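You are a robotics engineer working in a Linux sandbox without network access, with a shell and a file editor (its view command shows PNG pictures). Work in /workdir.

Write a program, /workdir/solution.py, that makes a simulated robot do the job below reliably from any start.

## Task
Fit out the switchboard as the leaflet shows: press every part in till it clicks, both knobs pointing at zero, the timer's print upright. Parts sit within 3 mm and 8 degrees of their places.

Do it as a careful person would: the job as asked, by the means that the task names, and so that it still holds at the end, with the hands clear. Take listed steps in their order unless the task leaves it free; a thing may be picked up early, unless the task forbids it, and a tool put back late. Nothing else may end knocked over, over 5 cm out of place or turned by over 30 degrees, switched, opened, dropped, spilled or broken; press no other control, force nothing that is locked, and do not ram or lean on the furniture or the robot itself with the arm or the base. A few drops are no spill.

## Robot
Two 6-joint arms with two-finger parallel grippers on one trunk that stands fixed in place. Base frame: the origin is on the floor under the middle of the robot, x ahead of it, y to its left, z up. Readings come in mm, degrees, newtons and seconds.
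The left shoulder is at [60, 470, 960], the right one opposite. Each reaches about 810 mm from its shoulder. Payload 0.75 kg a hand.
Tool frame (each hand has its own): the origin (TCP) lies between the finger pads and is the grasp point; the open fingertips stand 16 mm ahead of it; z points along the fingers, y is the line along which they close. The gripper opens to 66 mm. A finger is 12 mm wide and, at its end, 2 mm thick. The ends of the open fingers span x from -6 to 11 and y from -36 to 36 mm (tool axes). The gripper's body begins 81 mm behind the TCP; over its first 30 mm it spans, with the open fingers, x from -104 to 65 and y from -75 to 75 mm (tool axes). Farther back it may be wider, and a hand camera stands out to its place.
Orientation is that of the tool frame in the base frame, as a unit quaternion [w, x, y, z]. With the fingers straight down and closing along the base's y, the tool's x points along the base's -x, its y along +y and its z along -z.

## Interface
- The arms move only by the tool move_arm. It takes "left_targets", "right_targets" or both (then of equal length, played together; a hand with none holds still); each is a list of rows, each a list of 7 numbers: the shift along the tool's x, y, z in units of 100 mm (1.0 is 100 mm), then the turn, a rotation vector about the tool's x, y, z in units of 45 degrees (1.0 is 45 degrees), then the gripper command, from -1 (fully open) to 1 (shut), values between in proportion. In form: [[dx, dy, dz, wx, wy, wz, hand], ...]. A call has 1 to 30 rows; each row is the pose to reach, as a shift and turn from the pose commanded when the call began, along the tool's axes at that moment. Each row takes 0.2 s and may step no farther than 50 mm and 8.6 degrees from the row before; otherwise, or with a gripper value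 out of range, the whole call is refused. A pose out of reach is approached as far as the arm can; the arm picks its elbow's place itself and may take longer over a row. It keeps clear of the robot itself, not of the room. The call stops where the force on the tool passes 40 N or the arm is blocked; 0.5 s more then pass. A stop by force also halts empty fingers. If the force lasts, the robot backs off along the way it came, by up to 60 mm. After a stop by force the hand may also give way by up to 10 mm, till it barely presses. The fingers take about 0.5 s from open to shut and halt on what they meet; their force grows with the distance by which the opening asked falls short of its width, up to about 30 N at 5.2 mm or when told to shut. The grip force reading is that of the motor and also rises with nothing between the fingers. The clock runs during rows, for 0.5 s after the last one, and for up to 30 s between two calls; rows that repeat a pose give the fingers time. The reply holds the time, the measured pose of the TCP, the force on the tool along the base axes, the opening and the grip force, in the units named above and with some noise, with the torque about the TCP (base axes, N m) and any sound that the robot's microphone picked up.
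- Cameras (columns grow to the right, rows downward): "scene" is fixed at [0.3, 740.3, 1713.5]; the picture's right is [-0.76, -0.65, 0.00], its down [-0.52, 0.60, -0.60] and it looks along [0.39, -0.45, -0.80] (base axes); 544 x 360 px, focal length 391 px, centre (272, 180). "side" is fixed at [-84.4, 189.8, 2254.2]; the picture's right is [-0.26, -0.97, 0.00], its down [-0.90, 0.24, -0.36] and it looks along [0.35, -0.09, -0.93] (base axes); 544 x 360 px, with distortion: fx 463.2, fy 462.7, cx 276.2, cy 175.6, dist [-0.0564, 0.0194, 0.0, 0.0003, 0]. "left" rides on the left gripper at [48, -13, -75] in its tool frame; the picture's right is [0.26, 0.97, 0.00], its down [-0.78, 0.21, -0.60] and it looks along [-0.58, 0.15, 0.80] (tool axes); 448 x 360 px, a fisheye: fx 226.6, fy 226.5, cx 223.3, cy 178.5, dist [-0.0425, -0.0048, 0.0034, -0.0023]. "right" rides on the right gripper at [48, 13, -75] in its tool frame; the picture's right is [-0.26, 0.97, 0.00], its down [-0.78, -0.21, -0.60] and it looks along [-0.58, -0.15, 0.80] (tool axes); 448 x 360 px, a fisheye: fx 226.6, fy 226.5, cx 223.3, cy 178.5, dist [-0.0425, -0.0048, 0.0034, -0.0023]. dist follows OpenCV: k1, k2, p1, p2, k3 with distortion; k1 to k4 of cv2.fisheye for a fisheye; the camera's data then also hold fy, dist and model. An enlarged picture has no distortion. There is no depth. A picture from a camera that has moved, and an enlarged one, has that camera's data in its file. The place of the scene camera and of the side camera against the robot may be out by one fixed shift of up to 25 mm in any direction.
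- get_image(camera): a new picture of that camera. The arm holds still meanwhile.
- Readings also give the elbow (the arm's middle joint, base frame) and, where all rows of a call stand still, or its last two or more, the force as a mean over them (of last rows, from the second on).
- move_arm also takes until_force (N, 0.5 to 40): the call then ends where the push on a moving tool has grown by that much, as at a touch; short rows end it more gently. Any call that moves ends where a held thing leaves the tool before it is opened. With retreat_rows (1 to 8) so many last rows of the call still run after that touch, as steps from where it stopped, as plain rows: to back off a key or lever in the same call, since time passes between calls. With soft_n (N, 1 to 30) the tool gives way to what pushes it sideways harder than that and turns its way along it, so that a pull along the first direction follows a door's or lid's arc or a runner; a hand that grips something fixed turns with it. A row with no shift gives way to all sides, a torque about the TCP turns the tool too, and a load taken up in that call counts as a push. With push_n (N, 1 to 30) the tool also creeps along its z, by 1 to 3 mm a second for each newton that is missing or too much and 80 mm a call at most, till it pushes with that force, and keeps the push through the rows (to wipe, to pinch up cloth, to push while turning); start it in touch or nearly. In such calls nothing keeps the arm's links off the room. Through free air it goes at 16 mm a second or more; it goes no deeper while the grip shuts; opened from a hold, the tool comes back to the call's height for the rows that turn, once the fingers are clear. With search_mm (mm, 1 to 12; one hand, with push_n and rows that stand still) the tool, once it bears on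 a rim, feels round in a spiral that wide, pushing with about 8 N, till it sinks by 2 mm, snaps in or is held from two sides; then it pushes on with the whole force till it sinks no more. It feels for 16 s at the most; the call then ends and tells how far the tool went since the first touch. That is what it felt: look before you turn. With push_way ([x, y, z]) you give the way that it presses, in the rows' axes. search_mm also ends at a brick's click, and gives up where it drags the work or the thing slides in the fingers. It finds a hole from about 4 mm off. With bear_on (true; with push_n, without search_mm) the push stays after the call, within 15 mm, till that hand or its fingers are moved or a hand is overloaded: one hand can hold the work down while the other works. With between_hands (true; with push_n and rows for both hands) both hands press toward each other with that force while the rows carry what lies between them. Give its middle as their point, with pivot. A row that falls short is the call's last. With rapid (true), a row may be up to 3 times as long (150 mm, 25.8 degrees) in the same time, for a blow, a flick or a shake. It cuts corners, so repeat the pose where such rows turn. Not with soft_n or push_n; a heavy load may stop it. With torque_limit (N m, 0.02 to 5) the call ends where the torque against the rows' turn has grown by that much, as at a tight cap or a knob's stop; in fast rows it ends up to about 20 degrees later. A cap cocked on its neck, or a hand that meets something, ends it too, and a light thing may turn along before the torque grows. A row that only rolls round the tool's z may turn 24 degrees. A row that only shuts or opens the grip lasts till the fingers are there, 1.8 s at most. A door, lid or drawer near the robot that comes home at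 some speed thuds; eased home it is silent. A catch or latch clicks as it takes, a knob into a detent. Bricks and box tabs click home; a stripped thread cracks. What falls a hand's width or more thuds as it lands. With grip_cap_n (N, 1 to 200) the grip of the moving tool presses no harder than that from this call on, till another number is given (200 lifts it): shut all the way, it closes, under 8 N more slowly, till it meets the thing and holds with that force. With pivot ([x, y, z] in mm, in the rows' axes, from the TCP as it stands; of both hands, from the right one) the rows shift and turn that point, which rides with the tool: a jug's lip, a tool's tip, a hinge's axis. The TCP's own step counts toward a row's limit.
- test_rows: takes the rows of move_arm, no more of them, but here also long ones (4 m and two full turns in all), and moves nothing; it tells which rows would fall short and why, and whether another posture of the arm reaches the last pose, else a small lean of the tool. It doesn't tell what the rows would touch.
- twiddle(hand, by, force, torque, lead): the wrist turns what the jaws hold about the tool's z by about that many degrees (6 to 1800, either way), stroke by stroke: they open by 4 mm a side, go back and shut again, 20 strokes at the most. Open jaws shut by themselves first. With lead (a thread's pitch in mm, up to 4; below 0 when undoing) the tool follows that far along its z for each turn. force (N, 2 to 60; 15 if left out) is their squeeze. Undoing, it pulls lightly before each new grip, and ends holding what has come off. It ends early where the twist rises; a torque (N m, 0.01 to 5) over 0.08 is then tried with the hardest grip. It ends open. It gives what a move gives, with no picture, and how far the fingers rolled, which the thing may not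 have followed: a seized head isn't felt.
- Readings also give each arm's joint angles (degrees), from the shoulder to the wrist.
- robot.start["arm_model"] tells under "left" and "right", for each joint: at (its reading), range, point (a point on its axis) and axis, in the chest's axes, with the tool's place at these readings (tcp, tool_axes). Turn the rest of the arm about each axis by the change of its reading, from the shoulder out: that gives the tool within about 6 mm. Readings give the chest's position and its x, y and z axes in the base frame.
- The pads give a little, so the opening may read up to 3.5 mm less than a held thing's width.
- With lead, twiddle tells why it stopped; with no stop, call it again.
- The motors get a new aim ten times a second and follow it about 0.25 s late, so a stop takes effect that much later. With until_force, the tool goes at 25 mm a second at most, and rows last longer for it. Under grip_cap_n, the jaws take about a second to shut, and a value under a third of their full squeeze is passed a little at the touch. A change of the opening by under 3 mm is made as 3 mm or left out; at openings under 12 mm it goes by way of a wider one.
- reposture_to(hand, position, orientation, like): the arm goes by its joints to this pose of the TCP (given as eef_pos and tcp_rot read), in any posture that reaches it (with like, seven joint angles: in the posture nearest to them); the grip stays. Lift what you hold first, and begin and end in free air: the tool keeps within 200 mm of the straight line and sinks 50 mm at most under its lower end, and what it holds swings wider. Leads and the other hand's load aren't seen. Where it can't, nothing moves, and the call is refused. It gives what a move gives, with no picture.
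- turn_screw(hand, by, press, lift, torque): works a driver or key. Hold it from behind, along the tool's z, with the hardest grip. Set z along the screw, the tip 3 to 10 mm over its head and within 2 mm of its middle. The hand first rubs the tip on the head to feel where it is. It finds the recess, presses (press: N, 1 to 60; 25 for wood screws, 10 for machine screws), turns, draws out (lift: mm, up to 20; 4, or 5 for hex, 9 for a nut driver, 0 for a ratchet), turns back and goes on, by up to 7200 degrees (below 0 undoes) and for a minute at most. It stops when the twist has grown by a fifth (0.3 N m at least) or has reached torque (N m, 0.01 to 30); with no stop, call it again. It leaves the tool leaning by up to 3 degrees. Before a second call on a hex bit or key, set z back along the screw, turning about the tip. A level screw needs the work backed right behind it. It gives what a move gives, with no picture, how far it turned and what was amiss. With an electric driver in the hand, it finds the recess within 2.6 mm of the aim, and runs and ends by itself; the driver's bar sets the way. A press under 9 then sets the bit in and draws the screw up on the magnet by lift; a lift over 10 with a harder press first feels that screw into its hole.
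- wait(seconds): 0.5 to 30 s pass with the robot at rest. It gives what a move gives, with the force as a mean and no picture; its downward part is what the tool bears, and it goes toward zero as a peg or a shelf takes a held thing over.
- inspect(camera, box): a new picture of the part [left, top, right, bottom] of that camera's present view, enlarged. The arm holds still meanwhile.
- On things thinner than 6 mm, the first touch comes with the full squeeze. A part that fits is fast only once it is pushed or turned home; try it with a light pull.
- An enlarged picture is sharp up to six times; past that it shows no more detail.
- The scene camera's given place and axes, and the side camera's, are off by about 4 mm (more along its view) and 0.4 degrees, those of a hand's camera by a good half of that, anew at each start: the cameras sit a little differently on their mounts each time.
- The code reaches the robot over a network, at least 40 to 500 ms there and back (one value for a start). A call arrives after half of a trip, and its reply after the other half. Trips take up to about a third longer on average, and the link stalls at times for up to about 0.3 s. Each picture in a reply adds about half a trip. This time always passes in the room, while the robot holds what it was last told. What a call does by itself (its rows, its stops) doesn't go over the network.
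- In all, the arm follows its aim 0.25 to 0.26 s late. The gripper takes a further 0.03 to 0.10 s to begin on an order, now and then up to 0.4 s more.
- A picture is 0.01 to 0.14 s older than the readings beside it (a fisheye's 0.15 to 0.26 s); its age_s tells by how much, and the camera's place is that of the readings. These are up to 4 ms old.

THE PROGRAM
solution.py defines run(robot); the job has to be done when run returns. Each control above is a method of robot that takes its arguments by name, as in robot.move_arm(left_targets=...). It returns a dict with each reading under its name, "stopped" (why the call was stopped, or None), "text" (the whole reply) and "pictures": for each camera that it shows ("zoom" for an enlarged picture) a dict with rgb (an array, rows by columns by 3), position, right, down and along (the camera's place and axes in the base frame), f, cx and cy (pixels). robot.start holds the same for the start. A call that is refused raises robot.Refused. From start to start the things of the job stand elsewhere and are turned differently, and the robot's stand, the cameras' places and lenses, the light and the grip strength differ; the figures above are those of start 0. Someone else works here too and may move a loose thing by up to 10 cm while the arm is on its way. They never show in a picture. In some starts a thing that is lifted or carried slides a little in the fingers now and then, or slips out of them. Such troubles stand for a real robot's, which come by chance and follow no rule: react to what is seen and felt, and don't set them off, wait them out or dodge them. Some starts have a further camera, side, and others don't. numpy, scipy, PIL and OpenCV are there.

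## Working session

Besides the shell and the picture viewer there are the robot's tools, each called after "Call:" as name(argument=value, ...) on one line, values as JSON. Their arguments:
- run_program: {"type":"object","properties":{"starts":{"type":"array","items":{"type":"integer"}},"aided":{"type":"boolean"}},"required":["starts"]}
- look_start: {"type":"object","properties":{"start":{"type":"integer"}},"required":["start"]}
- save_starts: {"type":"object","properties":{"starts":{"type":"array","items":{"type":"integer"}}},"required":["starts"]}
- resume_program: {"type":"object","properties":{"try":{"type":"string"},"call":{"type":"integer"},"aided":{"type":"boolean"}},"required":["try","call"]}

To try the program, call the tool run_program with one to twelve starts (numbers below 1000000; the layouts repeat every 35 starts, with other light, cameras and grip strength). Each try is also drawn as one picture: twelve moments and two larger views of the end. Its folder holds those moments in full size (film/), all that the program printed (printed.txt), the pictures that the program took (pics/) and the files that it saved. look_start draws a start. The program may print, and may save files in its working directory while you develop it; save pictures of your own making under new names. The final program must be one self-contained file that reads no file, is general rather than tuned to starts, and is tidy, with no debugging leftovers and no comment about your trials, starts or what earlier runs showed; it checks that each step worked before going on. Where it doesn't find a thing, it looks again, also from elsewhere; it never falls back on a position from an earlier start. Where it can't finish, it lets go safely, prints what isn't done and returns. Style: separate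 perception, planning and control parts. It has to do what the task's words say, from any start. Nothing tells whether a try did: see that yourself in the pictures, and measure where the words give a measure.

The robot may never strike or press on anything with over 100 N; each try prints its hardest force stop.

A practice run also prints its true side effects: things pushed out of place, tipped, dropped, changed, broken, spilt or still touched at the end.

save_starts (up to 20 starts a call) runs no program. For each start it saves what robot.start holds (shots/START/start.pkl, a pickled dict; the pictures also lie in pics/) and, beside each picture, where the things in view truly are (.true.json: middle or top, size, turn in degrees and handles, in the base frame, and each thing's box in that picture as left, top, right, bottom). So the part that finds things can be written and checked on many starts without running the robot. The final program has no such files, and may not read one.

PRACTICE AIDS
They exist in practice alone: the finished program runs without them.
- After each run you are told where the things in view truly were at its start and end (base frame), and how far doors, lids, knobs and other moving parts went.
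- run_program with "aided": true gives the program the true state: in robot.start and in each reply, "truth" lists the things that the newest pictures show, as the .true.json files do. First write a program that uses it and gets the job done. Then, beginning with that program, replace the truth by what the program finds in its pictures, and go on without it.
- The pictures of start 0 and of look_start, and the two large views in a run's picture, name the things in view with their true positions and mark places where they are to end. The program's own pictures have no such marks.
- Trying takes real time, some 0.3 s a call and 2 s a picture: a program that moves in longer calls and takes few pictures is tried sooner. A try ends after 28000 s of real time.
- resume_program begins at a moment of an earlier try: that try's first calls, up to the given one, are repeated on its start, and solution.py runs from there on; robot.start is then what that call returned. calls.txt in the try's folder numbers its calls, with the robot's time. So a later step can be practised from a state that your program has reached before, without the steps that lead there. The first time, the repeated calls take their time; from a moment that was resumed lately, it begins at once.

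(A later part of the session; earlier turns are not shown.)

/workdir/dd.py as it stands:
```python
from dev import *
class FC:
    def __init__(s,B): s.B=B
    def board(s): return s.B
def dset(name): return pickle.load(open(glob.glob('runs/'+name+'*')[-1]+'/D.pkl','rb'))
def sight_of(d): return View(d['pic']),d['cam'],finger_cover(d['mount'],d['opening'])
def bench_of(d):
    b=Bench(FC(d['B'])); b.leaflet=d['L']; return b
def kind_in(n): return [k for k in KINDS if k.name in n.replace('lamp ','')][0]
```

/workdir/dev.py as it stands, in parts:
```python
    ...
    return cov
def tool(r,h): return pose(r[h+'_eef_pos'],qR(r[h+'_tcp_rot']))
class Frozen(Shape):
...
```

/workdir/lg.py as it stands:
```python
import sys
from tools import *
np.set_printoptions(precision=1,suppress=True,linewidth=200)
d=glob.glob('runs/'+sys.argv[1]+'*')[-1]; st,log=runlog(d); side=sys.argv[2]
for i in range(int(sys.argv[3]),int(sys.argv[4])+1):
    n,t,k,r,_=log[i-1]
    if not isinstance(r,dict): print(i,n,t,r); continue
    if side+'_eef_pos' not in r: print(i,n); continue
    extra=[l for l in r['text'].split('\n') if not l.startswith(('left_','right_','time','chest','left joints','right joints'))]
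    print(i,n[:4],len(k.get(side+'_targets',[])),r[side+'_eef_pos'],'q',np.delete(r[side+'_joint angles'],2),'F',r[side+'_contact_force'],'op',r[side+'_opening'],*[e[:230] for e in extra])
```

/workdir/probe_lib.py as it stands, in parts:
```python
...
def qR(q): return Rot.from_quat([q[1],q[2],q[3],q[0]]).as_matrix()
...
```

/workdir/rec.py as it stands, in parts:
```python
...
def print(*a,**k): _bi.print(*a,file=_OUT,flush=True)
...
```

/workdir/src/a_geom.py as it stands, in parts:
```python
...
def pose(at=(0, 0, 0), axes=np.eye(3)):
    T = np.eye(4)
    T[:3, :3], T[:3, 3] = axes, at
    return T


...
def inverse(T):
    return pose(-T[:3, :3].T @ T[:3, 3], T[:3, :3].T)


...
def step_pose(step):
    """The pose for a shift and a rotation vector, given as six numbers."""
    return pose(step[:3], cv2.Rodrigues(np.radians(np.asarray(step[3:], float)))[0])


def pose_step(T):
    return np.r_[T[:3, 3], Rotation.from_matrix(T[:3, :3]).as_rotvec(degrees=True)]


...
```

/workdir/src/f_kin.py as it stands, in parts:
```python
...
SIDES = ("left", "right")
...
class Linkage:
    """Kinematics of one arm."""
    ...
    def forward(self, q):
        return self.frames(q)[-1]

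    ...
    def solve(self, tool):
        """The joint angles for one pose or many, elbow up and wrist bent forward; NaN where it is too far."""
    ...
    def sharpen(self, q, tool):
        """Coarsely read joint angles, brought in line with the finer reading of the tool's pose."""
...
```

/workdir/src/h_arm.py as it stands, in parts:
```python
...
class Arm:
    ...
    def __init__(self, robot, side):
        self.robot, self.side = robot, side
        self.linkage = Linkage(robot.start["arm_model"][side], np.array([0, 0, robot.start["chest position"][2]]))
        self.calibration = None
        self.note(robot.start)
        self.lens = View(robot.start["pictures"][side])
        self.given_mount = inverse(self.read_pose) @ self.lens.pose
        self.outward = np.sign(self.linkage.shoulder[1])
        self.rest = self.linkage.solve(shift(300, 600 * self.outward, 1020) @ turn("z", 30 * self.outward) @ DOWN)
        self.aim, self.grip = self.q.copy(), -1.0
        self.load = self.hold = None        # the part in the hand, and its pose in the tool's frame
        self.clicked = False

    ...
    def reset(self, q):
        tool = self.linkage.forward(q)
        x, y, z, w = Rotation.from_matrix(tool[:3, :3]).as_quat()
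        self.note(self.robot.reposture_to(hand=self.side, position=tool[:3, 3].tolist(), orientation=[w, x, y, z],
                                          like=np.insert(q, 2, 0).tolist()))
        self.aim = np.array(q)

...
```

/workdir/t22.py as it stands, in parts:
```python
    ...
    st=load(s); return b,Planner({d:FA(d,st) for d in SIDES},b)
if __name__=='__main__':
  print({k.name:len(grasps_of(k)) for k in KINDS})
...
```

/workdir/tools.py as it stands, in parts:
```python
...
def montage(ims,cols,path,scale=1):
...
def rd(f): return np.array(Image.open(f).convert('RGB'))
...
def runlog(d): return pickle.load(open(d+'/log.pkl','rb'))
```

View /workdir/v/a.png

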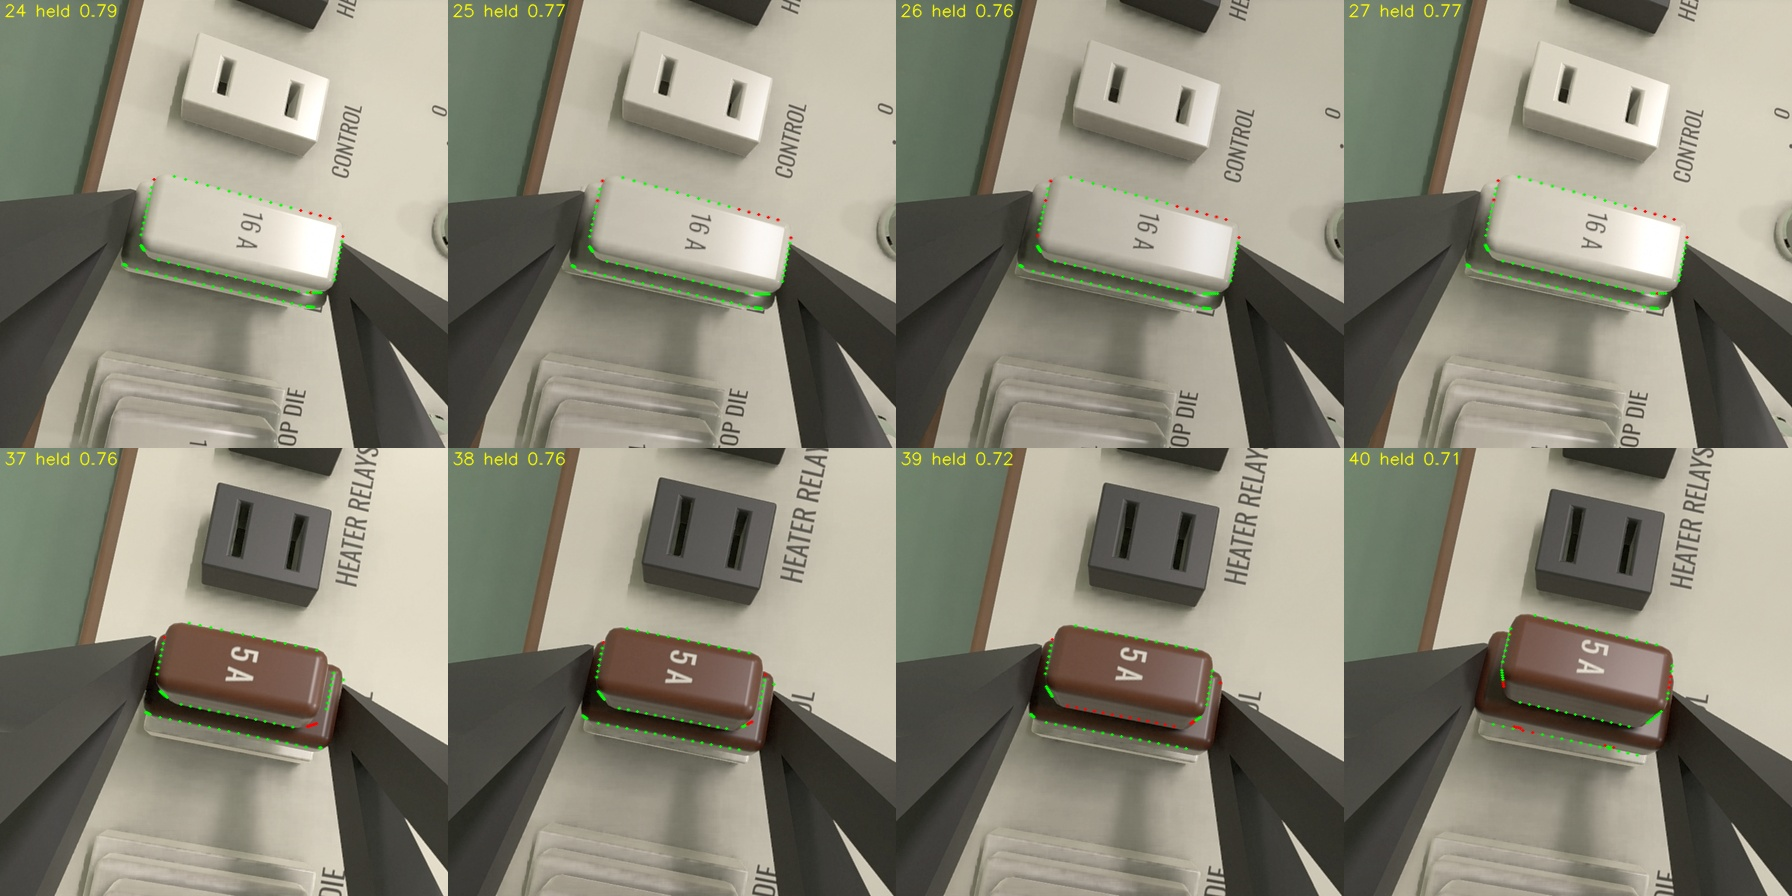

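```bash
cd /workdir && grep -n "search_mm\|push_n\|until_force" *.py src_bak1/* | cut -c1-220; python3 - <<'E'
from tools import *
import collections,re
for d in sorted(glob.glob('runs/*')):
    if not os.path.exists(d+'/log.pkl'): continue
    st,log=runlog(d)
    for i,e in enumerate(log):
        n,t,k,r=e[:4]
        if isinstance(k,dict) and ('search_mm' in k or 'push_n' in k) and isinstance(r,dict):
            ex=[l for l in r['text'].split('\n') if not l.startswith(('left_','right_','time','chest','left joints','right joints','stops so'))]
            print(d,i,t,{a:b for a,b in k.items() if 'targets' not in a},[e[:260] for e in ex])
E
```

```text
exp2.py:56:        a.send([a.aim]*15,push_n=15,push_way=ax); say(a,'push'); print(pose_step(inverse(goal)@a.tool@G))
exp2.py:59:        a.send([a.aim]*15,push_n=28,push_way=ax); say(a,'push'); print(pose_step(inverse(goal)@a.tool@G))
exp4.py:28:                a.send([a.aim]*2,push_n=6,push_way=ax,search_mm=3); say(a,'   '); log.append(miss()); a.aim=a.q-a.lag(a.q,way*[0,1,0,0,0,0])
t14.py:17:        if int(sys.argv[2])<=i<=int(sys.argv[3]): print(i,n[:4],s[0],len(kw.get(s+'_targets',[])),kw.get('push_n',''),q,'lag',q-aim,np.array(r[s+'_contact_force']))
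runs/012_start27 55  {'push_n': 15, 'push_way': [-0.7936549229538351, -0.007643392003818998, 0.6083201803572014]} []
runs/012_start27 57  {'push_n': 28, 'push_way': [-0.7936549229538351, -0.007643392003818998, 0.6083201803572014]} []
runs/012_start27 84  {'push_n': 15, 'push_way': [-0.7142661223864745, -0.027455646865825665, 0.6993354659004284]} []
runs/012_start27 86  {'push_n': 28, 'push_way': [-0.7142661223864745, -0.027455646865825665, 0.6993354659004284]} ['stopped in row 7 (left hand): the force on the tool passed its limit at 40 N (the readings are from after the stop); the commanded pose is now the measured one']
runs/012_start27 110  {'push_n': 15, 'push_way': [-0.707611305237569, -0.02359070765506635, 0.7062079858032738]} []
runs/012_start27 112  {'push_n': 28, 'push_way': [-0.707611305237569, -0.02359070765506635, 0.7062079858032738]} []
runs/012_start27 137  {'push_n': 15, 'push_way': [0.822290380510833, 0.042138340892072565, 0.5675058504951408]} []
runs/012_start27 139  {'push_n': 28, 'push_way': [0.822290380510833, 0.042138340892072565, 0.5675058504951408]} ['heard: snap', 'stopped in row 5 (right hand): the force on the tool passed its limit at 40 N (the readings are from after the stop); the commanded pose is now the measured one']
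runs/012_start27 170  {'push_n': 15, 'push_way': [-0.040909284711467556, 0.03442556789965406, 0.9985696323738182]} []
runs/012_start27 172  {'push_n': 28, 'push_way': [-0.040909284711467556, 0.03442556789965406, 0.9985696323738182]} []
runs/012_start27 198  {'push_n': 15, 'push_way': [-0.2308516275101687, 0.03818379932407395, 0.9722394373533122]} ['heard: snap']
runs/012_start27 200  {'push_n': 28, 'push_way': [-0.2308516275101687, 0.03818379932407395, 0.9722394373533122]} []
runs/012_start27 223  {'push_n': 15, 'push_way': [0.21337300884952415, -0.006977897687774799, 0.976945887978633]} ['heard: snap']
runs/012_start27 225  {'push_n': 28, 'push_way': [0.21337300884952415, -0.006977897687774799, 0.976945887978633]} []
runs/012_start27 251  {'push_n': 15, 'push_way': [-0.15245449694300414, 0.05661258673923069, 0.9866877121888913]} []
runs/012_start27 253  {'push_n': 28, 'push_way': [-0.15245449694300414, 0.05661258673923069, 0.9866877121888913]} []
runs/012_start27 276  {'push_n': 15, 'push_way': [0.17952615260053256, 0.011051753359363797, 0.983691119854263]} []
runs/012_start27 278  {'push_n': 28, 'push_way': [0.17952615260053256, 0.011051753359363797, 0.983691119854263]} ['heard: snap']
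runs/016_start24 94  {'push_n': 6, 'push_way': [-0.8101748015682635, 0.009918718005334804, 0.5861044360324836], 'search_mm': 3} ['the right tool went since the first touch: [-1.3, -2.5, -3.2]']
runs/016_start24 147  {'push_n': 6, 'push_way': [-0.8235554618633797, 0.022112108834044172, 0.5668046011439097], 'search_mm': 3} ['the right tool went since the first touch: [-0.6, -0.6, -1.0]']
runs/016_start24 205  {'push_n': 6, 'push_way': [-0.7426780284017238, 0.013707546610426597, 0.6695083638725146], 'search_mm': 3} ['the right tool went since the first touch: [0.6, 0.0, -2.8]', 'stopped in row 2 (right hand): it sank and bears again, or is held from two sides; the commanded pose is now the measured one']
runs/016_start27 88  {'push_n': 6, 'push_way': [-0.7703615747250793, 0.02984935039908585, 0.6369082041141004], 'search_mm': 3} ['the left tool went since the first touch: [-1.1, 1.3, -1.7]']
runs/016_start27 125  {'push_n': 6, 'push_way': [-0.7830620242457513, 0.02389534608922258, 0.6214844154276294], 'search_mm': 3} ['the left tool went since the first touch: [0.4, 0.3, -3.7]', 'stopped in row 2 (left hand): it sank and bears again, or is held from two sides; the commanded pose is now the measured one']
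runs/016_start27 150  {'push_n': 6, 'push_way': [-0.7613964377981716, 0.060642579557470655, 0.6454439883156948], 'search_mm': 3} ['the left tool went since the first touch: [-4.1, 2.4, -7.7]', 'stopped in row 2 (left hand): it sank and bears again, or is held from two sides; the commanded pose is now the measured one']
runs/016_start27 244  {'push_n': 6, 'push_way': [-0.824463052343119, -0.04239184729316592, 0.5643257982798061], 'search_mm': 3} ['the right tool went since the first touch: [-0.6, 0.9, -5.3]']
runs/016_start27 302  {'push_n': 6, 'push_way': [-0.7882954200182575, -0.08242439923449973, 0.6097512190960102], 'search_mm': 3} ['the right tool went since the first touch: [0.1, 1.8, -1.4]']
runs/016_start27 362  {'push_n': 6, 'push_way': [-0.8239927678775908, -0.11006576902434301, 0.5558070213432955], 'search_mm': 3} ['the right tool went since the first touch: [0.0, 4.6, -0.9]']
```

```bash
cd /workdir && python3 lg.py 020_start39 left 470 493; python3 lg.py 020_start49 right 138 150;  python3 lg.py 020_start38 right 236 250
```

```text
470 move 2 [401.3, 130.5, 815.0] q [ 40.5  34.4  88.4  12.7  55.1 -89.1] F [0.0, 1.3, -5.5] op 22.0
471 move 2 [401.3, 127.9, 817.3] q [ 40.6  34.2  88.4  13.2  54.9 -89.1] F [5.5, -3.8, -3.4] op 22.0
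472 move 2 [402.3, 129.1, 817.5] q [ 40.6  34.1  88.4  12.8  54.9 -89. ] F [1.4, -2.0, -5.4] op 22.0
473 move 5 [404.3, 129.8, 814.7] q [ 40.4  34.5  88.4  12.7  54.3 -89. ] F [-2.7, 2.5, 3.4] op 22.0
474 move 9 [404.0, 130.2, 812.2] q [ 40.4  34.7  88.6  12.7  54.1 -88.9] F [4.0, -2.9, 7.1] op 22.0
475 move 3 [404.0, 130.1, 812.1] q [ 40.4  34.7  88.6  12.7  54.1 -89.1] F [-1.5, 3.1, 8.8] op 22.0
476 move 3 [404.0, 130.6, 811.2] q [ 40.4  34.7  88.7  12.7  53.9 -89.3] F [1.4, 0.7, 11.1] op 22.0
477 move 3 [403.9, 131.4, 806.2] q [ 40.3  35.3  88.7  12.8  53.5 -89.3] F [-0.6, 1.6, 11.9] op 22.0
478 move 3 [403.7, 130.8, 805.3] q [ 40.3  35.4  88.9  13.1  53.2 -89.7] F [4.5, -1.2, 22.1] op 22.0
479 move 3 [403.9, 131.0, 804.8] q [ 40.3  35.4  88.9  13.1  53.1 -90. ] F [-0.4, 2.3, 22.8] op 22.0
480 move 3 [403.7, 130.9, 802.3] q [ 40.3  35.7  88.9  13.1  52.9 -89.9] F [0.3, 0.6, 22.9] op 21.7
481 move 3 [404.0, 130.8, 801.2] q [ 40.3  35.9  88.9  13.1  52.8 -89.9] F [-5.2, 4.0, 30.4] op 21.7
482 move 3 [404.1, 130.7, 801.1] q [ 40.3  35.9  88.9  13.2  52.7 -89.9] F [2.3, 1.1, 40.5] op 21.7
483 move 3 [414.9, 122.3, 835.1] q [ 40.1  32.4  88.   13.6  52.9 -89.9] F [-0.9, -0.4, -5.7] op 21.7
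484 move 2 [415.4, 122.1, 836.9] q [ 40.1  32.2  87.9  13.7  52.9 -90. ] F [-0.4, 0.5, -4.6] op 30.4
485 move 7 [422.6, 117.1, 926.2] q [ 39.8  23.6  84.8  13.3  59.  -88.3] F [-1.1, -0.5, -6.5] op 30.4
486 get_image
487 inspect
488 move 24 [415.6, 125.2, 917.7] q [ 45.   25.3  82.2  -2.3  64.7 104.4] F [-7.9, 7.5, -1.7] op 66.1
489 get_image
490 inspect
491 move 2 [415.5, 124.5, 917.6] q [ 45.   25.4  82.1  -2.2  64.8 104.3] F [-1.3, 1.5, 1.8] op 0.0
492 move 5 [418.0, 122.6, 877.3] q [ 45.   29.   84.2  -2.4  59.5 104.7] F [1.1, -1.7, 2.8] op 0.0
493 move 3 [407.7, 129.8, 832.2] q [ 45.4  33.9  84.8  -2.9  59.4 105. ] F [1.4, -1.4, 3.8] op 0.0
138 move 6 [411.6, -91.8, 765.6] q [49.  39.4 91.5 -8.7 34.  29.4] F [1.4, 0.9, 3.6] op 66.0
139 move 2 [412.5, -91.7, 763.2] q [49.  39.9 91.2 -9.4 33.9 29.7] F [-5.0, -6.8, 2.8] op 66.0
140 move 2 [412.6, -91.0, 763.1] q [49.1 39.9 91.1 -9.3 33.9 29.5] F [-3.4, -4.6, 4.2] op 57.1
141 move 6 [408.3, -91.6, 804.2] q [49.2 34.8 91.1 -7.5 39.5 27.7] F [1.8, 1.3, -5.6] op 57.1
142 inspect
143 move 19 [452.4, -520.4, 814.1] q [ -0.8  22.2 111.3 -18.2  45.8 100.7] F [2.6, 0.9, 3.0] op 57.1
144 inspect
145 move 5 [463.6, -524.4, 797.9] q [ -0.9  24.7 111.5 -21.7  40.8 104.5] F [-12.9, 1.7, 35.8] op 57.6
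146 move 2 [464.5, -524.4, 799.1] q [ -0.8  24.6 111.5 -21.9  40.6 105. ] F [-1.8, 0.5, 5.4] op 57.6 stops so far: 1, the hardest at 46 N stopped in row 2 (right hand): the force on the tool passed its limit at 46 N (the readings are from after the stop); the commanded pose is now the measured one
147 move 6 [467.2, -523.4, 828.3] q [ -0.8  20.8 110.6 -19.9  44.2 102.3] F [-0.2, -0.7, -7.0] op 57.6 stops so far: 1, the hardest at 46 N
148 move 6 [453.0, -520.7, 817.6] q [ -2.3  26.  103.6 -12.   57.4 133. ] F [-8.7, 0.2, 0.3] op 57.6 stops so far: 1, the hardest at 46 N
149 move 5 [454.3, -521.9, 781.4] q [ -2.4  30.9 103.5 -12.7  53.1 134.6] F [-6.9, 1.7, 7.9] op 57.5 stops so far: 1, the hardest at 46 N
150 move 2 [451.1, -522.1, 770.0] q [ -2.5  32.5 103.7 -12.9  52.2 134.9] F [2.4, 0.5, 7.0] op 57.5 stops so far: 1, the hardest at 46 N
236 move 3 [523.1, -56.7, 821.0] q [29.9 50.7 69.2 59.  48.1 83. ] F [-0.5, -1.1, 0.9] op 43.0
237 move 2 [523.0, -56.5, 821.2] q [29.9 50.7 69.2 59.  48.1 82.9] F [2.5, 1.0, -0.7] op 51.8
238 move 5 [517.7, -58.2, 864.7] q [30.  45.6 69.9 55.6 51.1 87.5] F [7.3, 4.5, -5.0] op 51.8
239 get_image
240 inspect
241 move 22 [291.8, -160.9, 808.8] q [ 73.3  28.8 113.5 -52.   57.8 130.7] F [-0.1, 0.9, 2.5] op 44.9
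242 inspect
243 move 4 [291.1, -163.6, 778.0] q [ 73.4  34.1 112.4 -53.1  56.7 133.5] F [-2.0, -6.8, 4.1] op 44.9
244 move 6 [291.7, -162.8, 759.8] q [ 73.5  37.3 111.7 -54.8  55.6 136.5] F [-1.7, -7.7, 4.4] op 44.9 the right wrist leant on something, up to 5 N
245 move 2 [292.0, -161.9, 759.7] q [ 73.5  37.3 111.6 -55.   55.5 136.6] F [-0.8, -1.2, 3.4] op 44.9 the right wrist leant on something, up to 8 N
246 move 2 [292.0, -161.8, 759.7] q [ 73.5  37.3 111.6 -55.   55.5 136.6] F [-1.5, -0.9, 4.1] op 44.9 right hand out of reach, approached as far as the arm can: row 2 (row 2: the arm would meet the robot's body; short by 4.0 mm and 1.0 degrees) the right wrist leant on something, up to 10 N
247 move 2 [292.0, -161.8, 759.7] q [ 73.5  37.3 111.6 -55.   55.5 136.6] F [-0.8, -0.7, 3.3] op 44.9 right hand out of reach, approached as far as the arm can: row 2 (row 2: the arm would meet the robot's body; short by 3.0 mm and 0.0 degrees) the right wrist leant on something, up to 10 N
248 move 2 [291.9, -161.9, 759.7] q [ 73.5  37.3 111.6 -54.9  55.5 136.4] F [-0.6, -6.7, 5.5] op 27.8 the right wrist leant on something, up to 10 N
249 move 6 [291.1, -151.4, 808.8] q [ 74.   30.  111.4 -51.6  59.  130.9] F [2.2, 6.4, -5.9] op 27.8
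250 inspect
```

```bash
cd /workdir && sed -n 1,45p runs/020_start49/out.txt | cut -c1-160; ls runs/020_start49 | head -20; ls runs/020_start49/film; python3 - <<'E'
from tools import *
ims=[rd(f'shots/{s}/pics/000_scene.png') for s in (14,2,3,6,10,9)]
montage(ims,3,'v/a.png',1.2)
E
```

```text
left board 0.72 [567.6 -99.8 779.4]
    [0.6 0.6 0.6 0.6 0.7 0.6 0.8] [-0.   0.2 -0.3 -1.   0.5 -2.8]
right board 0.65 [547.8 -84.1 774.1]
    [0.7 0.6 0.8 0.7 0.7 0.7 0.8] [ 0.5  0.2  0.  -2.1  1.2  2.9]
leaflet 0.80 [758.4  30.5 743.5] board [ 552.7 -107.7  779.6]
[1 c52]  study yellow lens left [441.2 245.2 751.5] 0.86 err [-1.3 -2.3 -2.2] tilt 0/0 None
[2 c54]  study red lens left [465.6 159.3 751.5] 0.89 err [-0.6 -2.1 -2.6] tilt 0/0 None
[3 c57]  study relay right [ 440.2 -327.4  754.5] 0.84 err [-3.4 -1.5 -0.7] tilt 90/91 None
[4 c60]  study green lens left [410.3  16.5 751.5] 0.79 err [-0.8 -1.8 -2.9] tilt 0/0 None
[5 c63]  study timer right [ 502.6 -453.4  762.5] 0.80 err [-3.3 -2.7 -0.5] tilt 89/90 None
[6 c65]  study timer right [ 488.7 -448.7  762.4] 0.60 err [ 5.5 -1.2 -2.4] tilt 90/90 None
[7 c67]  study timer right [ 497.5 -447.2  762.6] 0.11 err [16.6 35.1  5.4] tilt 179/90 None
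[8 c69]  study knob right [ 621.  -352.9  753.4] 0.79 err [-3.7 -2.8 -1.9] tilt 0/0 3
[9 c72]  study small fuse left [658.2 150.3 754. ] 0.78 err [-0.7 -3.8 -1.7] tilt 89/90 None
[10 c75]  study knob right [ 652.7 -421.2  753.4] 0.78 err [-3.6 -2.9 -2.1] tilt 1/0 3
[11 c77]  study relay right [ 537.5 -303.2  754.5] 0.75 err [-4.  -2.3 -1.9] tilt 86/85 None
[12 c80]  study porcelain fuse left [392.7  94.6 754. ] 0.88 err [-1.3 -1.7 -1. ] tilt 90/90 None
[13 c82]  study porcelain fuse left [549.3  81.7 754. ] 0.20 err [149.5 -43.1  -0.8] tilt 90/90 None
[14 c85]  study porcelain fuse right [406.6 -84.8 754. ] 0.86 err [-1.4  0.1 -0.8] tilt 89/90 None
== porcelain fuse left stops 1 twist 0 cost 9.6 width 58 z [-0.   0.8 -0.7] t=188
[15 c88]    see 0.86 [-0.1 -0.4 -0.9] 0.6 err [-1.4 -2.1 -0.9] tilt 90/90
    at pick [-1.2 -0.4 -0.5]
[16 c94]    held 57.1 0.70 [-0.9 -0.   0.  -1.3 -0.6 -0.5]
[17 c96]    held 57.1 0.79 [ 0.5 -0.7  0.3  1.   0.2  0.3]
    put [ 0.7 -0.3 -0. ] [-8.8  3.3  7.4]
== porcelain fuse left stops 0 twist 0 cost 4.1 width 18 z [ 0.8  0.  -0.7] t=227
[18 c103]    see 0.76 [ 0.7 -1.4 -1.7] 1.4 err [-1.  -3.5 -1.6] tilt 0/0
    at pick [-1.2  0.5 -0.6]
[19 c111]    held 17.2 0.77 [ 0.  -0.3  1.3  0.3  0.4 -0.3]
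[20 c114]    held 17.2 0.77 [ 1.  -0.8 -0.  -0.3 -2.4  0.5]
[21 c116]    held 17.2 0.78 [ 0.5 -0.7  0.   0.  -0.5  0.2]
    board 0.80 [-0.3  0.  -1.2 -0.4 -1.2 -0.1]
    over [-0.5  0.4  2.8]
    rub [ 1.2  1.  -0.4] [-10.3  10.6   3.6]
    rub [ 0.7  0.8 -5.9] [ 9.  -9.9  5.8]
    push 5 [0.7 0.7 6. ] [-5.8  7.5  9.8]
    push 10 [0.6 1.  5.3] [-6.9  7.3 14.4]
    push 15 [0.8 0.7 4.5] [ 1.3 -1.  17.7]
      heard snap
    push 19 [0.4 0.8 1.2] [-2.2  3.7 18.9]
    board 0.62 [ 0.1 -0.1  1.1  0.2 -0.7 -0.4]
[22 c132]    seat 0.52 [ 0.1  0.1  0.1  0.3  0.6 -0.1]
== porcelain fuse right stops 2 twist 0 cost 12.6 width 58 z [-0.   1.   0.3] t=278
[23 c135]    see 0.86 [-1.5 -1.7 -0.6] 0.6 err [-2.8 -1.6 -0.4] tilt 89/90
    at pick [ 0.4  0.1 -0.8]
D.pkl
calls.txt
d001.jpg
d002.jpg
d003.jpg
d004.jpg
d005.jpg
d006.jpg
d007.jpg
d008.jpg
d009.jpg
d010.jpg
d011.jpg
d012.jpg
d013.jpg
d014.jpg
d015.jpg
d016.jpg
d017.jpg
d018.jpg
00_0s.png
01_40s.png
02_85s.png
03_121s.png
04_179s.png
05_269s.png
06_393s.png
07_543s.png
08_750s.png
09_881s.png
10_1030s.png
11_1165s.png
```

View /workdir/v/a.png

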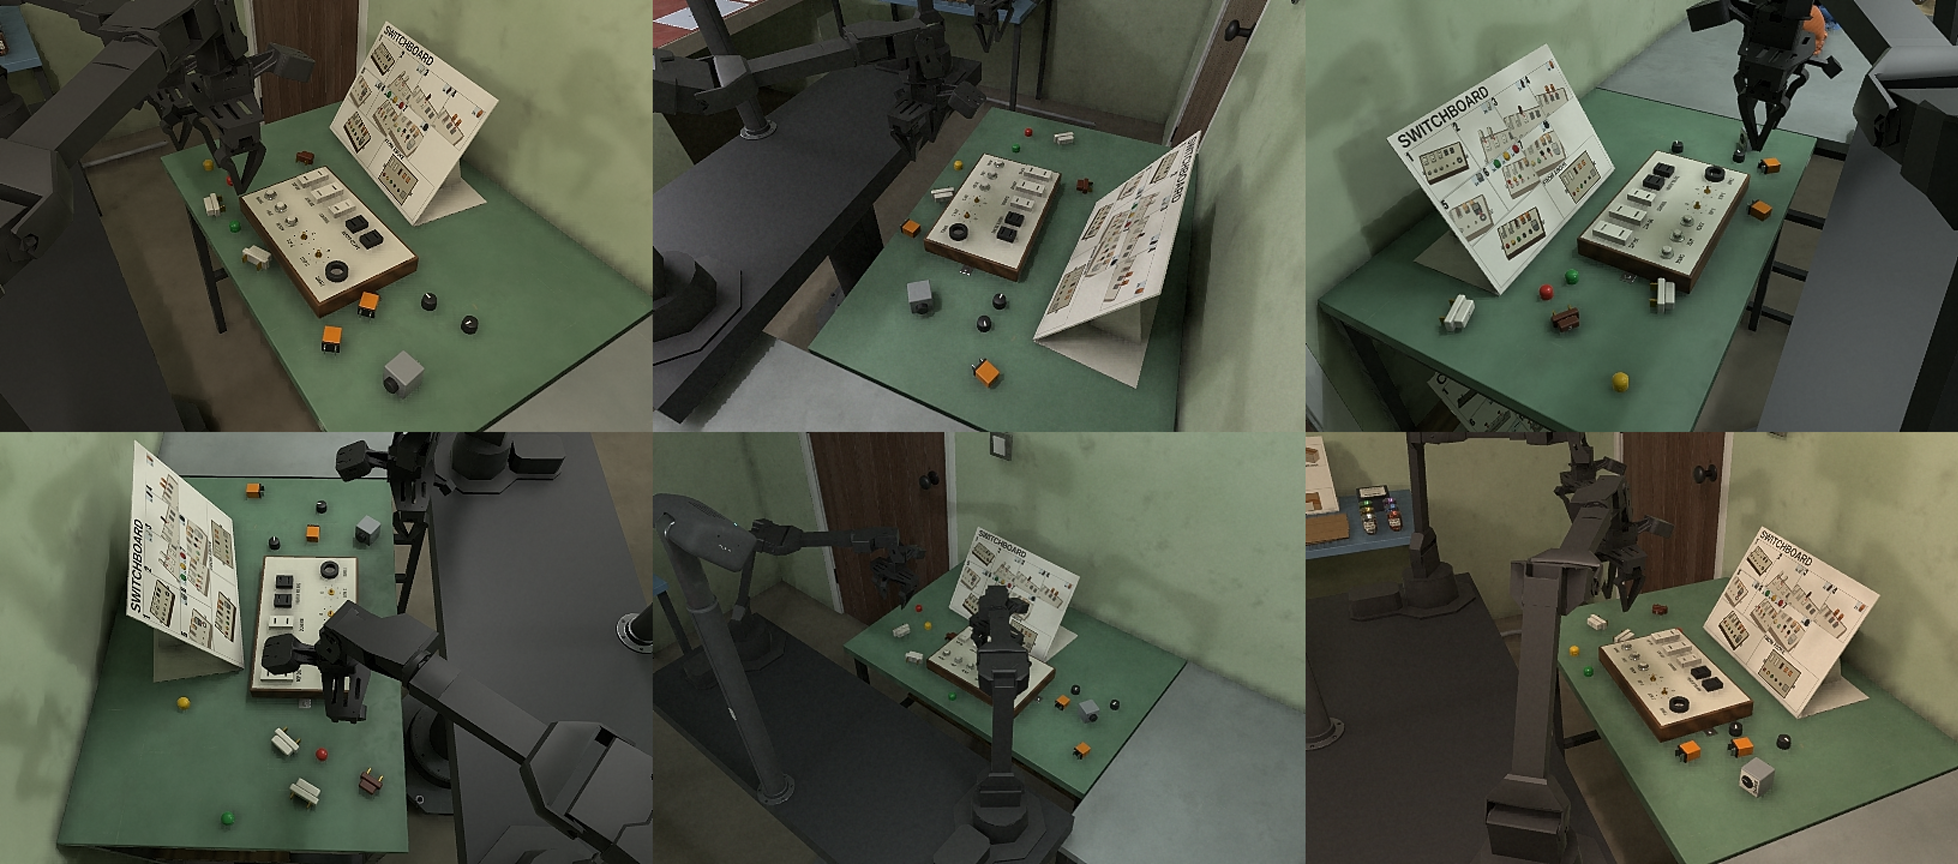

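```bash
cd /workdir && python3 - <<'E'
from dd import *
D=dset('020_start39')
for n in (24,25,26,27,37,38,39,40):
    d=D[n-1]
    print(n,d['name'],d['T'][0][:3,3], pose_step(inverse(d['B'])@d['T'][0]))
    for t in d['truth']:
        if 'fuse' in t['name'] or 'board' in t['name']: print('    ',{k:v for k,v in t.items() if k not in('box',)})
D=dset('020_start49')
for n in (5,6,7,8,30,31,32):
    for t in D[n-1]['truth']:
        if 'timer' in t['name']: print(n,t)
E
```

```text
24 held 0.79 [509.62 126.27 813.  ] [  55.28   78.97   31.79   -0.02   -1.51 -179.5 ]
     {'name': 'porcelain fuse', 'centre': [510.0, 181.0, 802.0], 'size': [24.0, 58.0, 40.0], 'yaw': 90.0, 'tilt': 1, 'foot_top_z': [782.0, 823.0]}
     {'name': 'porcelain fuse', 'centre': [511.0, 124.0, 819.0], 'size': [24.0, 58.0, 40.0], 'yaw': 90.0, 'tilt': 2, 'foot_top_z': [798.0, 841.0]}
     {'name': 'small fuse', 'centre': [577.0, 261.0, 750.0], 'size': [20.0, 44.0, 40.0], 'yaw': 160.0, 'tilt': 90, 'foot_top_z': [740.0, 760.0]}
     {'name': 'switchboard leaflet', 'centre': [760.0, 31.0, 873.0], 'size': [420.0, 193.0, 265.0], 'yaw': -94.0, 'tilt': 0, 'foot_top_z': [740.0, 1005.0]}
25 held 0.77 [507.46 124.72 813.25] [  53.11   77.43   32.04    0.19    0.52 -179.75]
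     {'name': 'porcelain fuse', 'centre': [510.0, 181.0, 802.0], 'size': [24.0, 58.0, 40.0], 'yaw': 90.0, 'tilt': 1, 'foot_top_z': [782.0, 823.0]}
     {'name': 'porcelain fuse', 'centre': [508.0, 123.0, 819.0], 'size': [24.0, 58.0, 40.0], 'yaw': 90.0, 'tilt': 3, 'foot_top_z': [798.0, 841.0]}
     {'name': 'small fuse', 'centre': [577.0, 261.0, 750.0], 'size': [20.0, 44.0, 40.0], 'yaw': 160.0, 'tilt': 90, 'foot_top_z': [740.0, 760.0]}
     {'name': 'switchboard leaflet', 'centre': [760.0, 31.0, 873.0], 'size': [420.0, 193.0, 265.0], 'yaw': -94.0, 'tilt': 0, 'foot_top_z': [740.0, 1005.0]}
26 held 0.76 [508.94 124.07 814.78] [ 54.59  76.77  33.57  -0.59  -0.7  179.98]
     {'name': 'porcelain fuse', 'centre': [510.0, 181.0, 802.0], 'size': [24.0, 58.0, 40.0], 'yaw': 90.0, 'tilt': 1, 'foot_top_z': [782.0, 823.0]}
     {'name': 'porcelain fuse', 'centre': [510.0, 122.0, 821.0], 'size': [24.0, 58.0, 40.0], 'yaw': 90.0, 'tilt': 3, 'foot_top_z': [800.0, 842.0]}
     {'name': 'small fuse', 'centre': [577.0, 261.0, 750.0], 'size': [20.0, 44.0, 40.0], 'yaw': 160.0, 'tilt': 90, 'foot_top_z': [740.0, 760.0]}
     {'name': 'switchboard leaflet', 'centre': [760.0, 31.0, 873.0], 'size': [420.0, 193.0, 265.0], 'yaw': -94.0, 'tilt': 0, 'foot_top_z': [740.0, 1005.0]}
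27 held 0.77 [509.52 124.34 815.23] [  55.17   77.04   34.02    1.47    0.74 -179.96]
     {'name': 'porcelain fuse', 'centre': [510.0, 181.0, 802.0], 'size': [24.0, 58.0, 40.0], 'yaw': 90.0, 'tilt': 1, 'foot_top_z': [782.0, 823.0]}
     {'name': 'porcelain fuse', 'centre': [510.0, 122.0, 821.0], 'size': [24.0, 58.0, 40.0], 'yaw': 90.0, 'tilt': 4, 'foot_top_z': [800.0, 842.0]}
     {'name': 'small fuse', 'centre': [577.0, 261.0, 750.0], 'size': [20.0, 44.0, 40.0], 'yaw': 160.0, 'tilt': 90, 'foot_top_z': [740.0, 760.0]}
     {'name': 'switchboard leaflet', 'centre': [760.0, 31.0, 873.0], 'size': [420.0, 193.0, 265.0], 'yaw': -94.0, 'tilt': 0, 'foot_top_z': [740.0, 1005.0]}
37 held 0.76 [510.01  64.3  818.76] [ 55.39  17.    37.54   4.04   7.09 179.18]
     {'name': 'porcelain fuse', 'centre': [510.0, 181.0, 802.0], 'size': [24.0, 58.0, 40.0], 'yaw': 90.0, 'tilt': 1, 'foot_top_z': [782.0, 823.0]}
     {'name': 'porcelain fuse', 'centre': [510.0, 121.0, 802.0], 'size': [24.0, 58.0, 40.0], 'yaw': -90.0, 'tilt': 1, 'foot_top_z': [782.0, 823.0]}
     {'name': 'small fuse', 'centre': [511.0, 63.0, 823.0], 'size': [20.0, 44.0, 40.0], 'yaw': 89.0, 'tilt': 7, 'foot_top_z': [800.0, 845.0]}
     {'name': 'switchboard leaflet', 'centre': [760.0, 31.0, 873.0], 'size': [420.0, 193.0, 265.0], 'yaw': -94.0, 'tilt': 0, 'foot_top_z': [740.0, 1005.0]}
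38 held 0.76 [509.26  63.42 815.39] [  54.64   16.12   34.18    0.92    3.58 -178.98]
     {'name': 'porcelain fuse', 'centre': [510.0, 181.0, 802.0], 'size': [24.0, 58.0, 40.0], 'yaw': 90.0, 'tilt': 1, 'foot_top_z': [782.0, 823.0]}
     {'name': 'porcelain fuse', 'centre': [510.0, 121.0, 802.0], 'size': [24.0, 58.0, 40.0], 'yaw': -90.0, 'tilt': 1, 'foot_top_z': [782.0, 823.0]}
     {'name': 'small fuse', 'centre': [509.0, 61.0, 820.0], 'size': [20.0, 44.0, 40.0], 'yaw': 90.0, 'tilt': 7, 'foot_top_z': [799.0, 842.0]}
     {'name': 'switchboard leaflet', 'centre': [760.0, 31.0, 873.0], 'size': [420.0, 193.0, 265.0], 'yaw': -94.0, 'tilt': 0, 'foot_top_z': [740.0, 1005.0]}
39 held 0.72 [509.47  63.99 814.53] [  54.85   16.69   33.32    0.56    2.64 -179.7 ]
     {'name': 'porcelain fuse', 'centre': [510.0, 181.0, 802.0], 'size': [24.0, 58.0, 40.0], 'yaw': 90.0, 'tilt': 1, 'foot_top_z': [782.0, 823.0]}
     {'name': 'porcelain fuse', 'centre': [510.0, 121.0, 802.0], 'size': [24.0, 58.0, 40.0], 'yaw': -90.0, 'tilt': 1, 'foot_top_z': [782.0, 823.0]}
     {'name': 'small fuse', 'centre': [510.0, 62.0, 821.0], 'size': [20.0, 44.0, 40.0], 'yaw': 90.0, 'tilt': 6, 'foot_top_z': [799.0, 842.0]}
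     {'name': 'switchboard leaflet', 'centre': [760.0, 31.0, 873.0], 'size': [420.0, 193.0, 265.0], 'yaw': -94.0, 'tilt': 0, 'foot_top_z': [740.0, 1005.0]}
40 held 0.71 [509.11  65.44 817.25] [ 54.5   18.15  36.03  -4.85 -10.88 178.68]
     {'name': 'porcelain fuse', 'centre': [510.0, 181.0, 802.0], 'size': [24.0, 58.0, 40.0], 'yaw': 90.0, 'tilt': 1, 'foot_top_z': [782.0, 823.0]}
     {'name': 'porcelain fuse', 'centre': [510.0, 121.0, 802.0], 'size': [24.0, 58.0, 40.0], 'yaw': -90.0, 'tilt': 1, 'foot_top_z': [782.0, 823.0]}
     {'name': 'small fuse', 'centre': [509.0, 62.0, 824.0], 'size': [20.0, 44.0, 40.0], 'yaw': 89.0, 'tilt': 7, 'foot_top_z': [802.0, 846.0]}
     {'name': 'switchboard leaflet', 'centre': [760.0, 31.0, 873.0], 'size': [420.0, 193.0, 265.0], 'yaw': -94.0, 'tilt': 0, 'foot_top_z': [740.0, 1005.0]}
5 {'name': 'timer', 'centre': [492.0, -446.0, 762.0], 'size': [45.0, 45.0, 56.0], 'yaw': -170.0, 'tilt': 90, 'foot_top_z': [740.0, 785.0]}
6 {'name': 'timer', 'centre': [492.0, -446.0, 762.0], 'size': [45.0, 45.0, 56.0], 'yaw': -170.0, 'tilt': 90, 'foot_top_z': [740.0, 785.0]}
7 {'name': 'timer', 'centre': [496.0, -513.0, 762.0], 'size': [45.0, 45.0, 56.0], 'yaw': -170.0, 'tilt': 90, 'foot_top_z': [740.0, 785.0]}
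8 {'name': 'timer', 'centre': [496.0, -513.0, 762.0], 'size': [45.0, 45.0, 56.0], 'yaw': -170.0, 'tilt': 90, 'foot_top_z': [740.0, 785.0]}
30 {'name': 'timer', 'centre': [517.0, -516.0, 762.0], 'size': [45.0, 45.0, 56.0], 'yaw': -163.0, 'tilt': 90, 'foot_top_z': [740.0, 785.0]}
31 {'name': 'timer', 'centre': [517.0, -516.0, 762.0], 'size': [45.0, 45.0, 56.0], 'yaw': -163.0, 'tilt': 90, 'foot_top_z': [740.0, 785.0]}
32 {'name': 'timer', 'centre': [517.0, -516.0, 762.0], 'size': [45.0, 45.0, 56.0], 'yaw': -163.0, 'tilt': 90, 'foot_top_z': [740.0, 785.0]}
```

```bash
cd /workdir && cat > t40.py <<'E'
from dev import *
def lag(q, way):
    sag = np.array([0, 0.72 + 0.02 * q[1], 0.3, 0, 0.03, 0])
    friction = np.array([0.16, 0.82 + 0.008 * q[1], 0.3, 0.2, 0.15, 0.12])
    return sag - friction * way
def replay(d,side):
    st,log=runlog(d); L=Linkage(st['arm_model'][side],np.array([0,0,st['chest position'][2]]))
    def q_of(r): return L.sharpen(np.delete(r[side+'_joint angles'],2),tool(r,side))
    cmd=None; q=q_of(st); out=[]; bad=False
    for i,(n,t,k,r,_) in enumerate(log):
        if not isinstance(r,dict) or side+'_eef_pos' not in r: continue
        if n=='reposture_to' and k['hand']==side:
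            cmd=pose(k['position'],qR(k['orientation'])); q=q_of(r); bad=False; out.append((i+1,'rep',q,L.solve(cmd),np.zeros(6),bad,r)); continue
        if side+'_targets' not in k: continue
        rows=np.array(k[side+'_targets']); P=[cmd]+[cmd@step_pose(x[:6]*np.repeat([100,45],3)) for x in rows]
        Q=L.solve(np.array(P)); cmd=P[-1]; q0=q; q=q_of(r)
        if r['stopped']: cmd=L.forward(q); bad=True
        if 'out of reach' in r['text']: bad=True
        # direction from a backlash model
        way=np.zeros(6); f=(lag(q,0)-lag(q,1)); x=q0-lag(q0,0)
        for a in Q[1:]: x=np.clip(x,a-f,a+f)
        way=(Q[-1]-x)/f
        out.append((i+1,len(rows),q,Q[-1],way,bad,r))
    return out
if __name__=='__main__':
  for d in sorted(glob.glob('runs/020*')+glob.glob('runs/019*')):
    for side in SIDES:
        o=replay(d,side)
        for bad in (False,True):
            use=[x for x in o if x[1]!='rep' and x[1]>=4 and x[5]==bad and x[6][side+'_eef_pos'][2]>775 and abs(x[6][side+'_contact_force'][2])<9]
            if len(use)<5: continue
            res=np.array([x[2]-x[3]-lag(x[2],x[4]) for x in use]); way=np.array([x[4] for x in use])
            print(d[5:],side[0],'BAD' if bad else '   ',len(use),'fwd',np.array([np.median(res[way[:,j]>.99,j]) for j in range(6)]),'back',np.array([np.median(res[way[:,j]<-.99,j]) for j in range(6)]),'sd1 %.2f'%np.median(abs(res[:,1]-np.median(res[:,1]))))
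        x=o[0]; print('      rep',x[2]-x[3],x[6]['time_s'])
E
python3 t40.py 2>&1 | grep -v Warn
```

```text
019_start0 l     78 fwd [ 0.09 -0.07 -0.01 -0.   -0.16  0.06] back [-0.01  0.22  0.19 -0.18 -0.16  0.02] sd1 0.22
      rep [-0.09  1.72 -0.31 -0.07  0.35 -0.29] 1.4
019_start0 r     79 fwd [ 0.04 -0.17 -0.02 -0.03 -0.09 -0.12] back [ 0.    0.14  0.21 -0.06 -0.11  0.02] sd1 0.20
      rep [ 0.25  1.53 -0.13 -0.17  0.33  0.08] 3.8
020_start37 l     52 fwd [ 0.03 -0.14  0.01 -0.07 -0.1  -0.04] back [-0.02  0.16  0.11 -0.03 -0.09  0.1 ] sd1 0.16
      rep [ 0.16  1.37  0.06 -0.01  0.11  0.07] 2.0
020_start37 r     34 fwd [-0.05 -0.15  0.05  0.13 -0.28 -0.15] back [-0.04  0.03  0.34  0.01 -0.15 -0.04] sd1 0.14
020_start37 r BAD 10 fwd [ 1.01 -4.2  -3.86 -5.48  8.2   9.13] back [ 0.99 -6.5  -8.38  0.14  5.4   8.43] sd1 2.16
      rep [ 0.33  1.66 -0.26 -0.14  0.21  0.48] 4.5
020_start38 l     110 fwd [ 0.01 -0.05  0.09  0.11 -0.25 -0.1 ] back [ 0.01  0.05  0.12 -0.14 -0.11  0.01] sd1 0.17
      rep [ 0.34  1.36 -0.11 -0.09  0.15  0.01] 2.0
020_start38 r     35 fwd [-0.06 -0.02 -0.12 -0.03 -0.25 -0.2 ] back [ 0.01  0.27  0.38  0.01 -0.02  0.16] sd1 0.18
020_start38 r BAD 237 fwd [ 0.39 -0.68 -0.02  0.98 -0.48 -0.54] back [ 0.23 -0.37 -0.33  0.71 -0.22 -0.46] sd1 0.14
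      rep [ 0.13  1.62 -0.16  0.04  0.32 -0.34] 4.8
020_start39 l     185 fwd [ 0.01 -0.32  0.01 -0.02 -0.16 -0.1 ] back [-0.06  0.07 -0.04 -0.14 -0.08  0.02] sd1 0.48
      rep [ 0.1   1.62 -0.14  0.07  0.19 -0.23] 1.9
020_start39 r     77 fwd [-0.   -0.12  0.05  0.09 -0.21 -0.03] back [-0.03  0.07  0.3  -0.05 -0.13  0.04] sd1 0.21
      rep [ 0.37  1.64 -0.25 -0.17  0.34  0.19] 4.5
020_start40 l     111 fwd [ 0.08  0.01 -0.27 -0.05 -0.08 -0.05] back [-0.    0.11 -0.04 -0.14  0.07  0.17] sd1 0.15
      rep [ 0.36  1.44 -0.15 -0.    0.24  0.27] 2.5
020_start40 r     87 fwd [ 0.08 -0.14 -0.08 -0.06 -0.07 -0.05] back [ 0.03  0.22  0.13 -0.13 -0.03  0.08] sd1 0.20
      rep [ 0.    1.58 -0.06  0.16  0.29 -0.11] 5.1
020_start41 l     50 fwd [ 0.04 -0.02 -0.09 -0.01 -0.13 -0.11] back [-0.01  0.21  0.1  -0.08 -0.07  0.07] sd1 0.17
      rep [ 0.27  1.62 -0.26 -0.06  0.39  0.18] 2.4
020_start41 r     45 fwd [ 0.06 -0.04 -0.08  0.04 -0.01 -0.07] back [-0.02  0.18  0.2  -0.06 -0.    0.05] sd1 0.22
020_start41 r BAD 37 fwd [ 0.39 -6.14 -1.95 -5.1   7.99  7.8 ] back [ 0.08  0.24 -6.63 -2.03  4.75  7.83] sd1 1.83
      rep [ 0.19  1.52 -0.24 -0.14  0.34  0.34] 5.0
020_start44 l     42 fwd [-0.09 -0.11 -0.09 -0.09  0.03 -0.16] back [ 0.09  0.33  0.04 -0.05 -0.15  0.21] sd1 0.31
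020_start44 l BAD 84 fwd [ 0.01 -1.21 -0.35 -0.17  0.11 -0.04] back [-0.07 -0.9  -0.32 -0.34  0.15  0.2 ] sd1 0.25
      rep [ 0.4   1.52 -0.21 -0.06 -0.03  0.42] 2.2
020_start44 r     95 fwd [ 0.07 -0.36  0.21  0.07 -0.13 -0.04] back [-0.01 -0.1   0.4  -0.07 -0.19 -0.03] sd1 0.30
      rep [ 0.11  1.3   0.02  0.01  0.1  -0.1 ] 4.8
020_start45 l     37 fwd [ 0.   -0.02 -0.07  0.02 -0.14  0.01] back [ 0.01  0.23  0.24 -0.06  0.1   0.06] sd1 0.19
      rep [-0.01  1.63 -0.23  0.08  0.27  0.11] 2.4
020_start45 r     24 fwd [ 0.04  0.04  0.01 -0.03 -0.02 -0.  ] back [-0.08  0.28  0.08 -0.08  0.05 -0.  ] sd1 0.18
020_start45 r BAD 33 fwd [-13.96 -27.16 -32.87 -13.24 -22.92 -35.  ] back [ 0.94 18.39  9.62 28.13 15.13 -3.38] sd1 20.78
      rep [ 0.28  1.66 -0.2   0.02 -0.04  0.08] 4.5
020_start49 l     70 fwd [ 0.03 -0.01 -0.05  0.26  0.05 -0.27] back [ 0.04  0.19  0.16  0.22  0.15 -0.12] sd1 0.15
      rep [ 0.13  1.21  0.03  0.04  0.07 -0.08] 2.5
020_start49 r     29 fwd [ 0.08 -0.15  0.01  0.08 -0.2  -0.13] back [-0.03  0.3   0.25 -0.   -0.03  0.05] sd1 0.20
020_start49 r BAD 134 fwd [ 0.07 -0.83  0.08 -0.15 -0.14  0.01] back [-0.08 -0.61  0.06 -0.43  0.01  0.04] sd1 0.18
      rep [ 0.26  1.73 -0.32  0.    0.59  0.28] 4.8
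```

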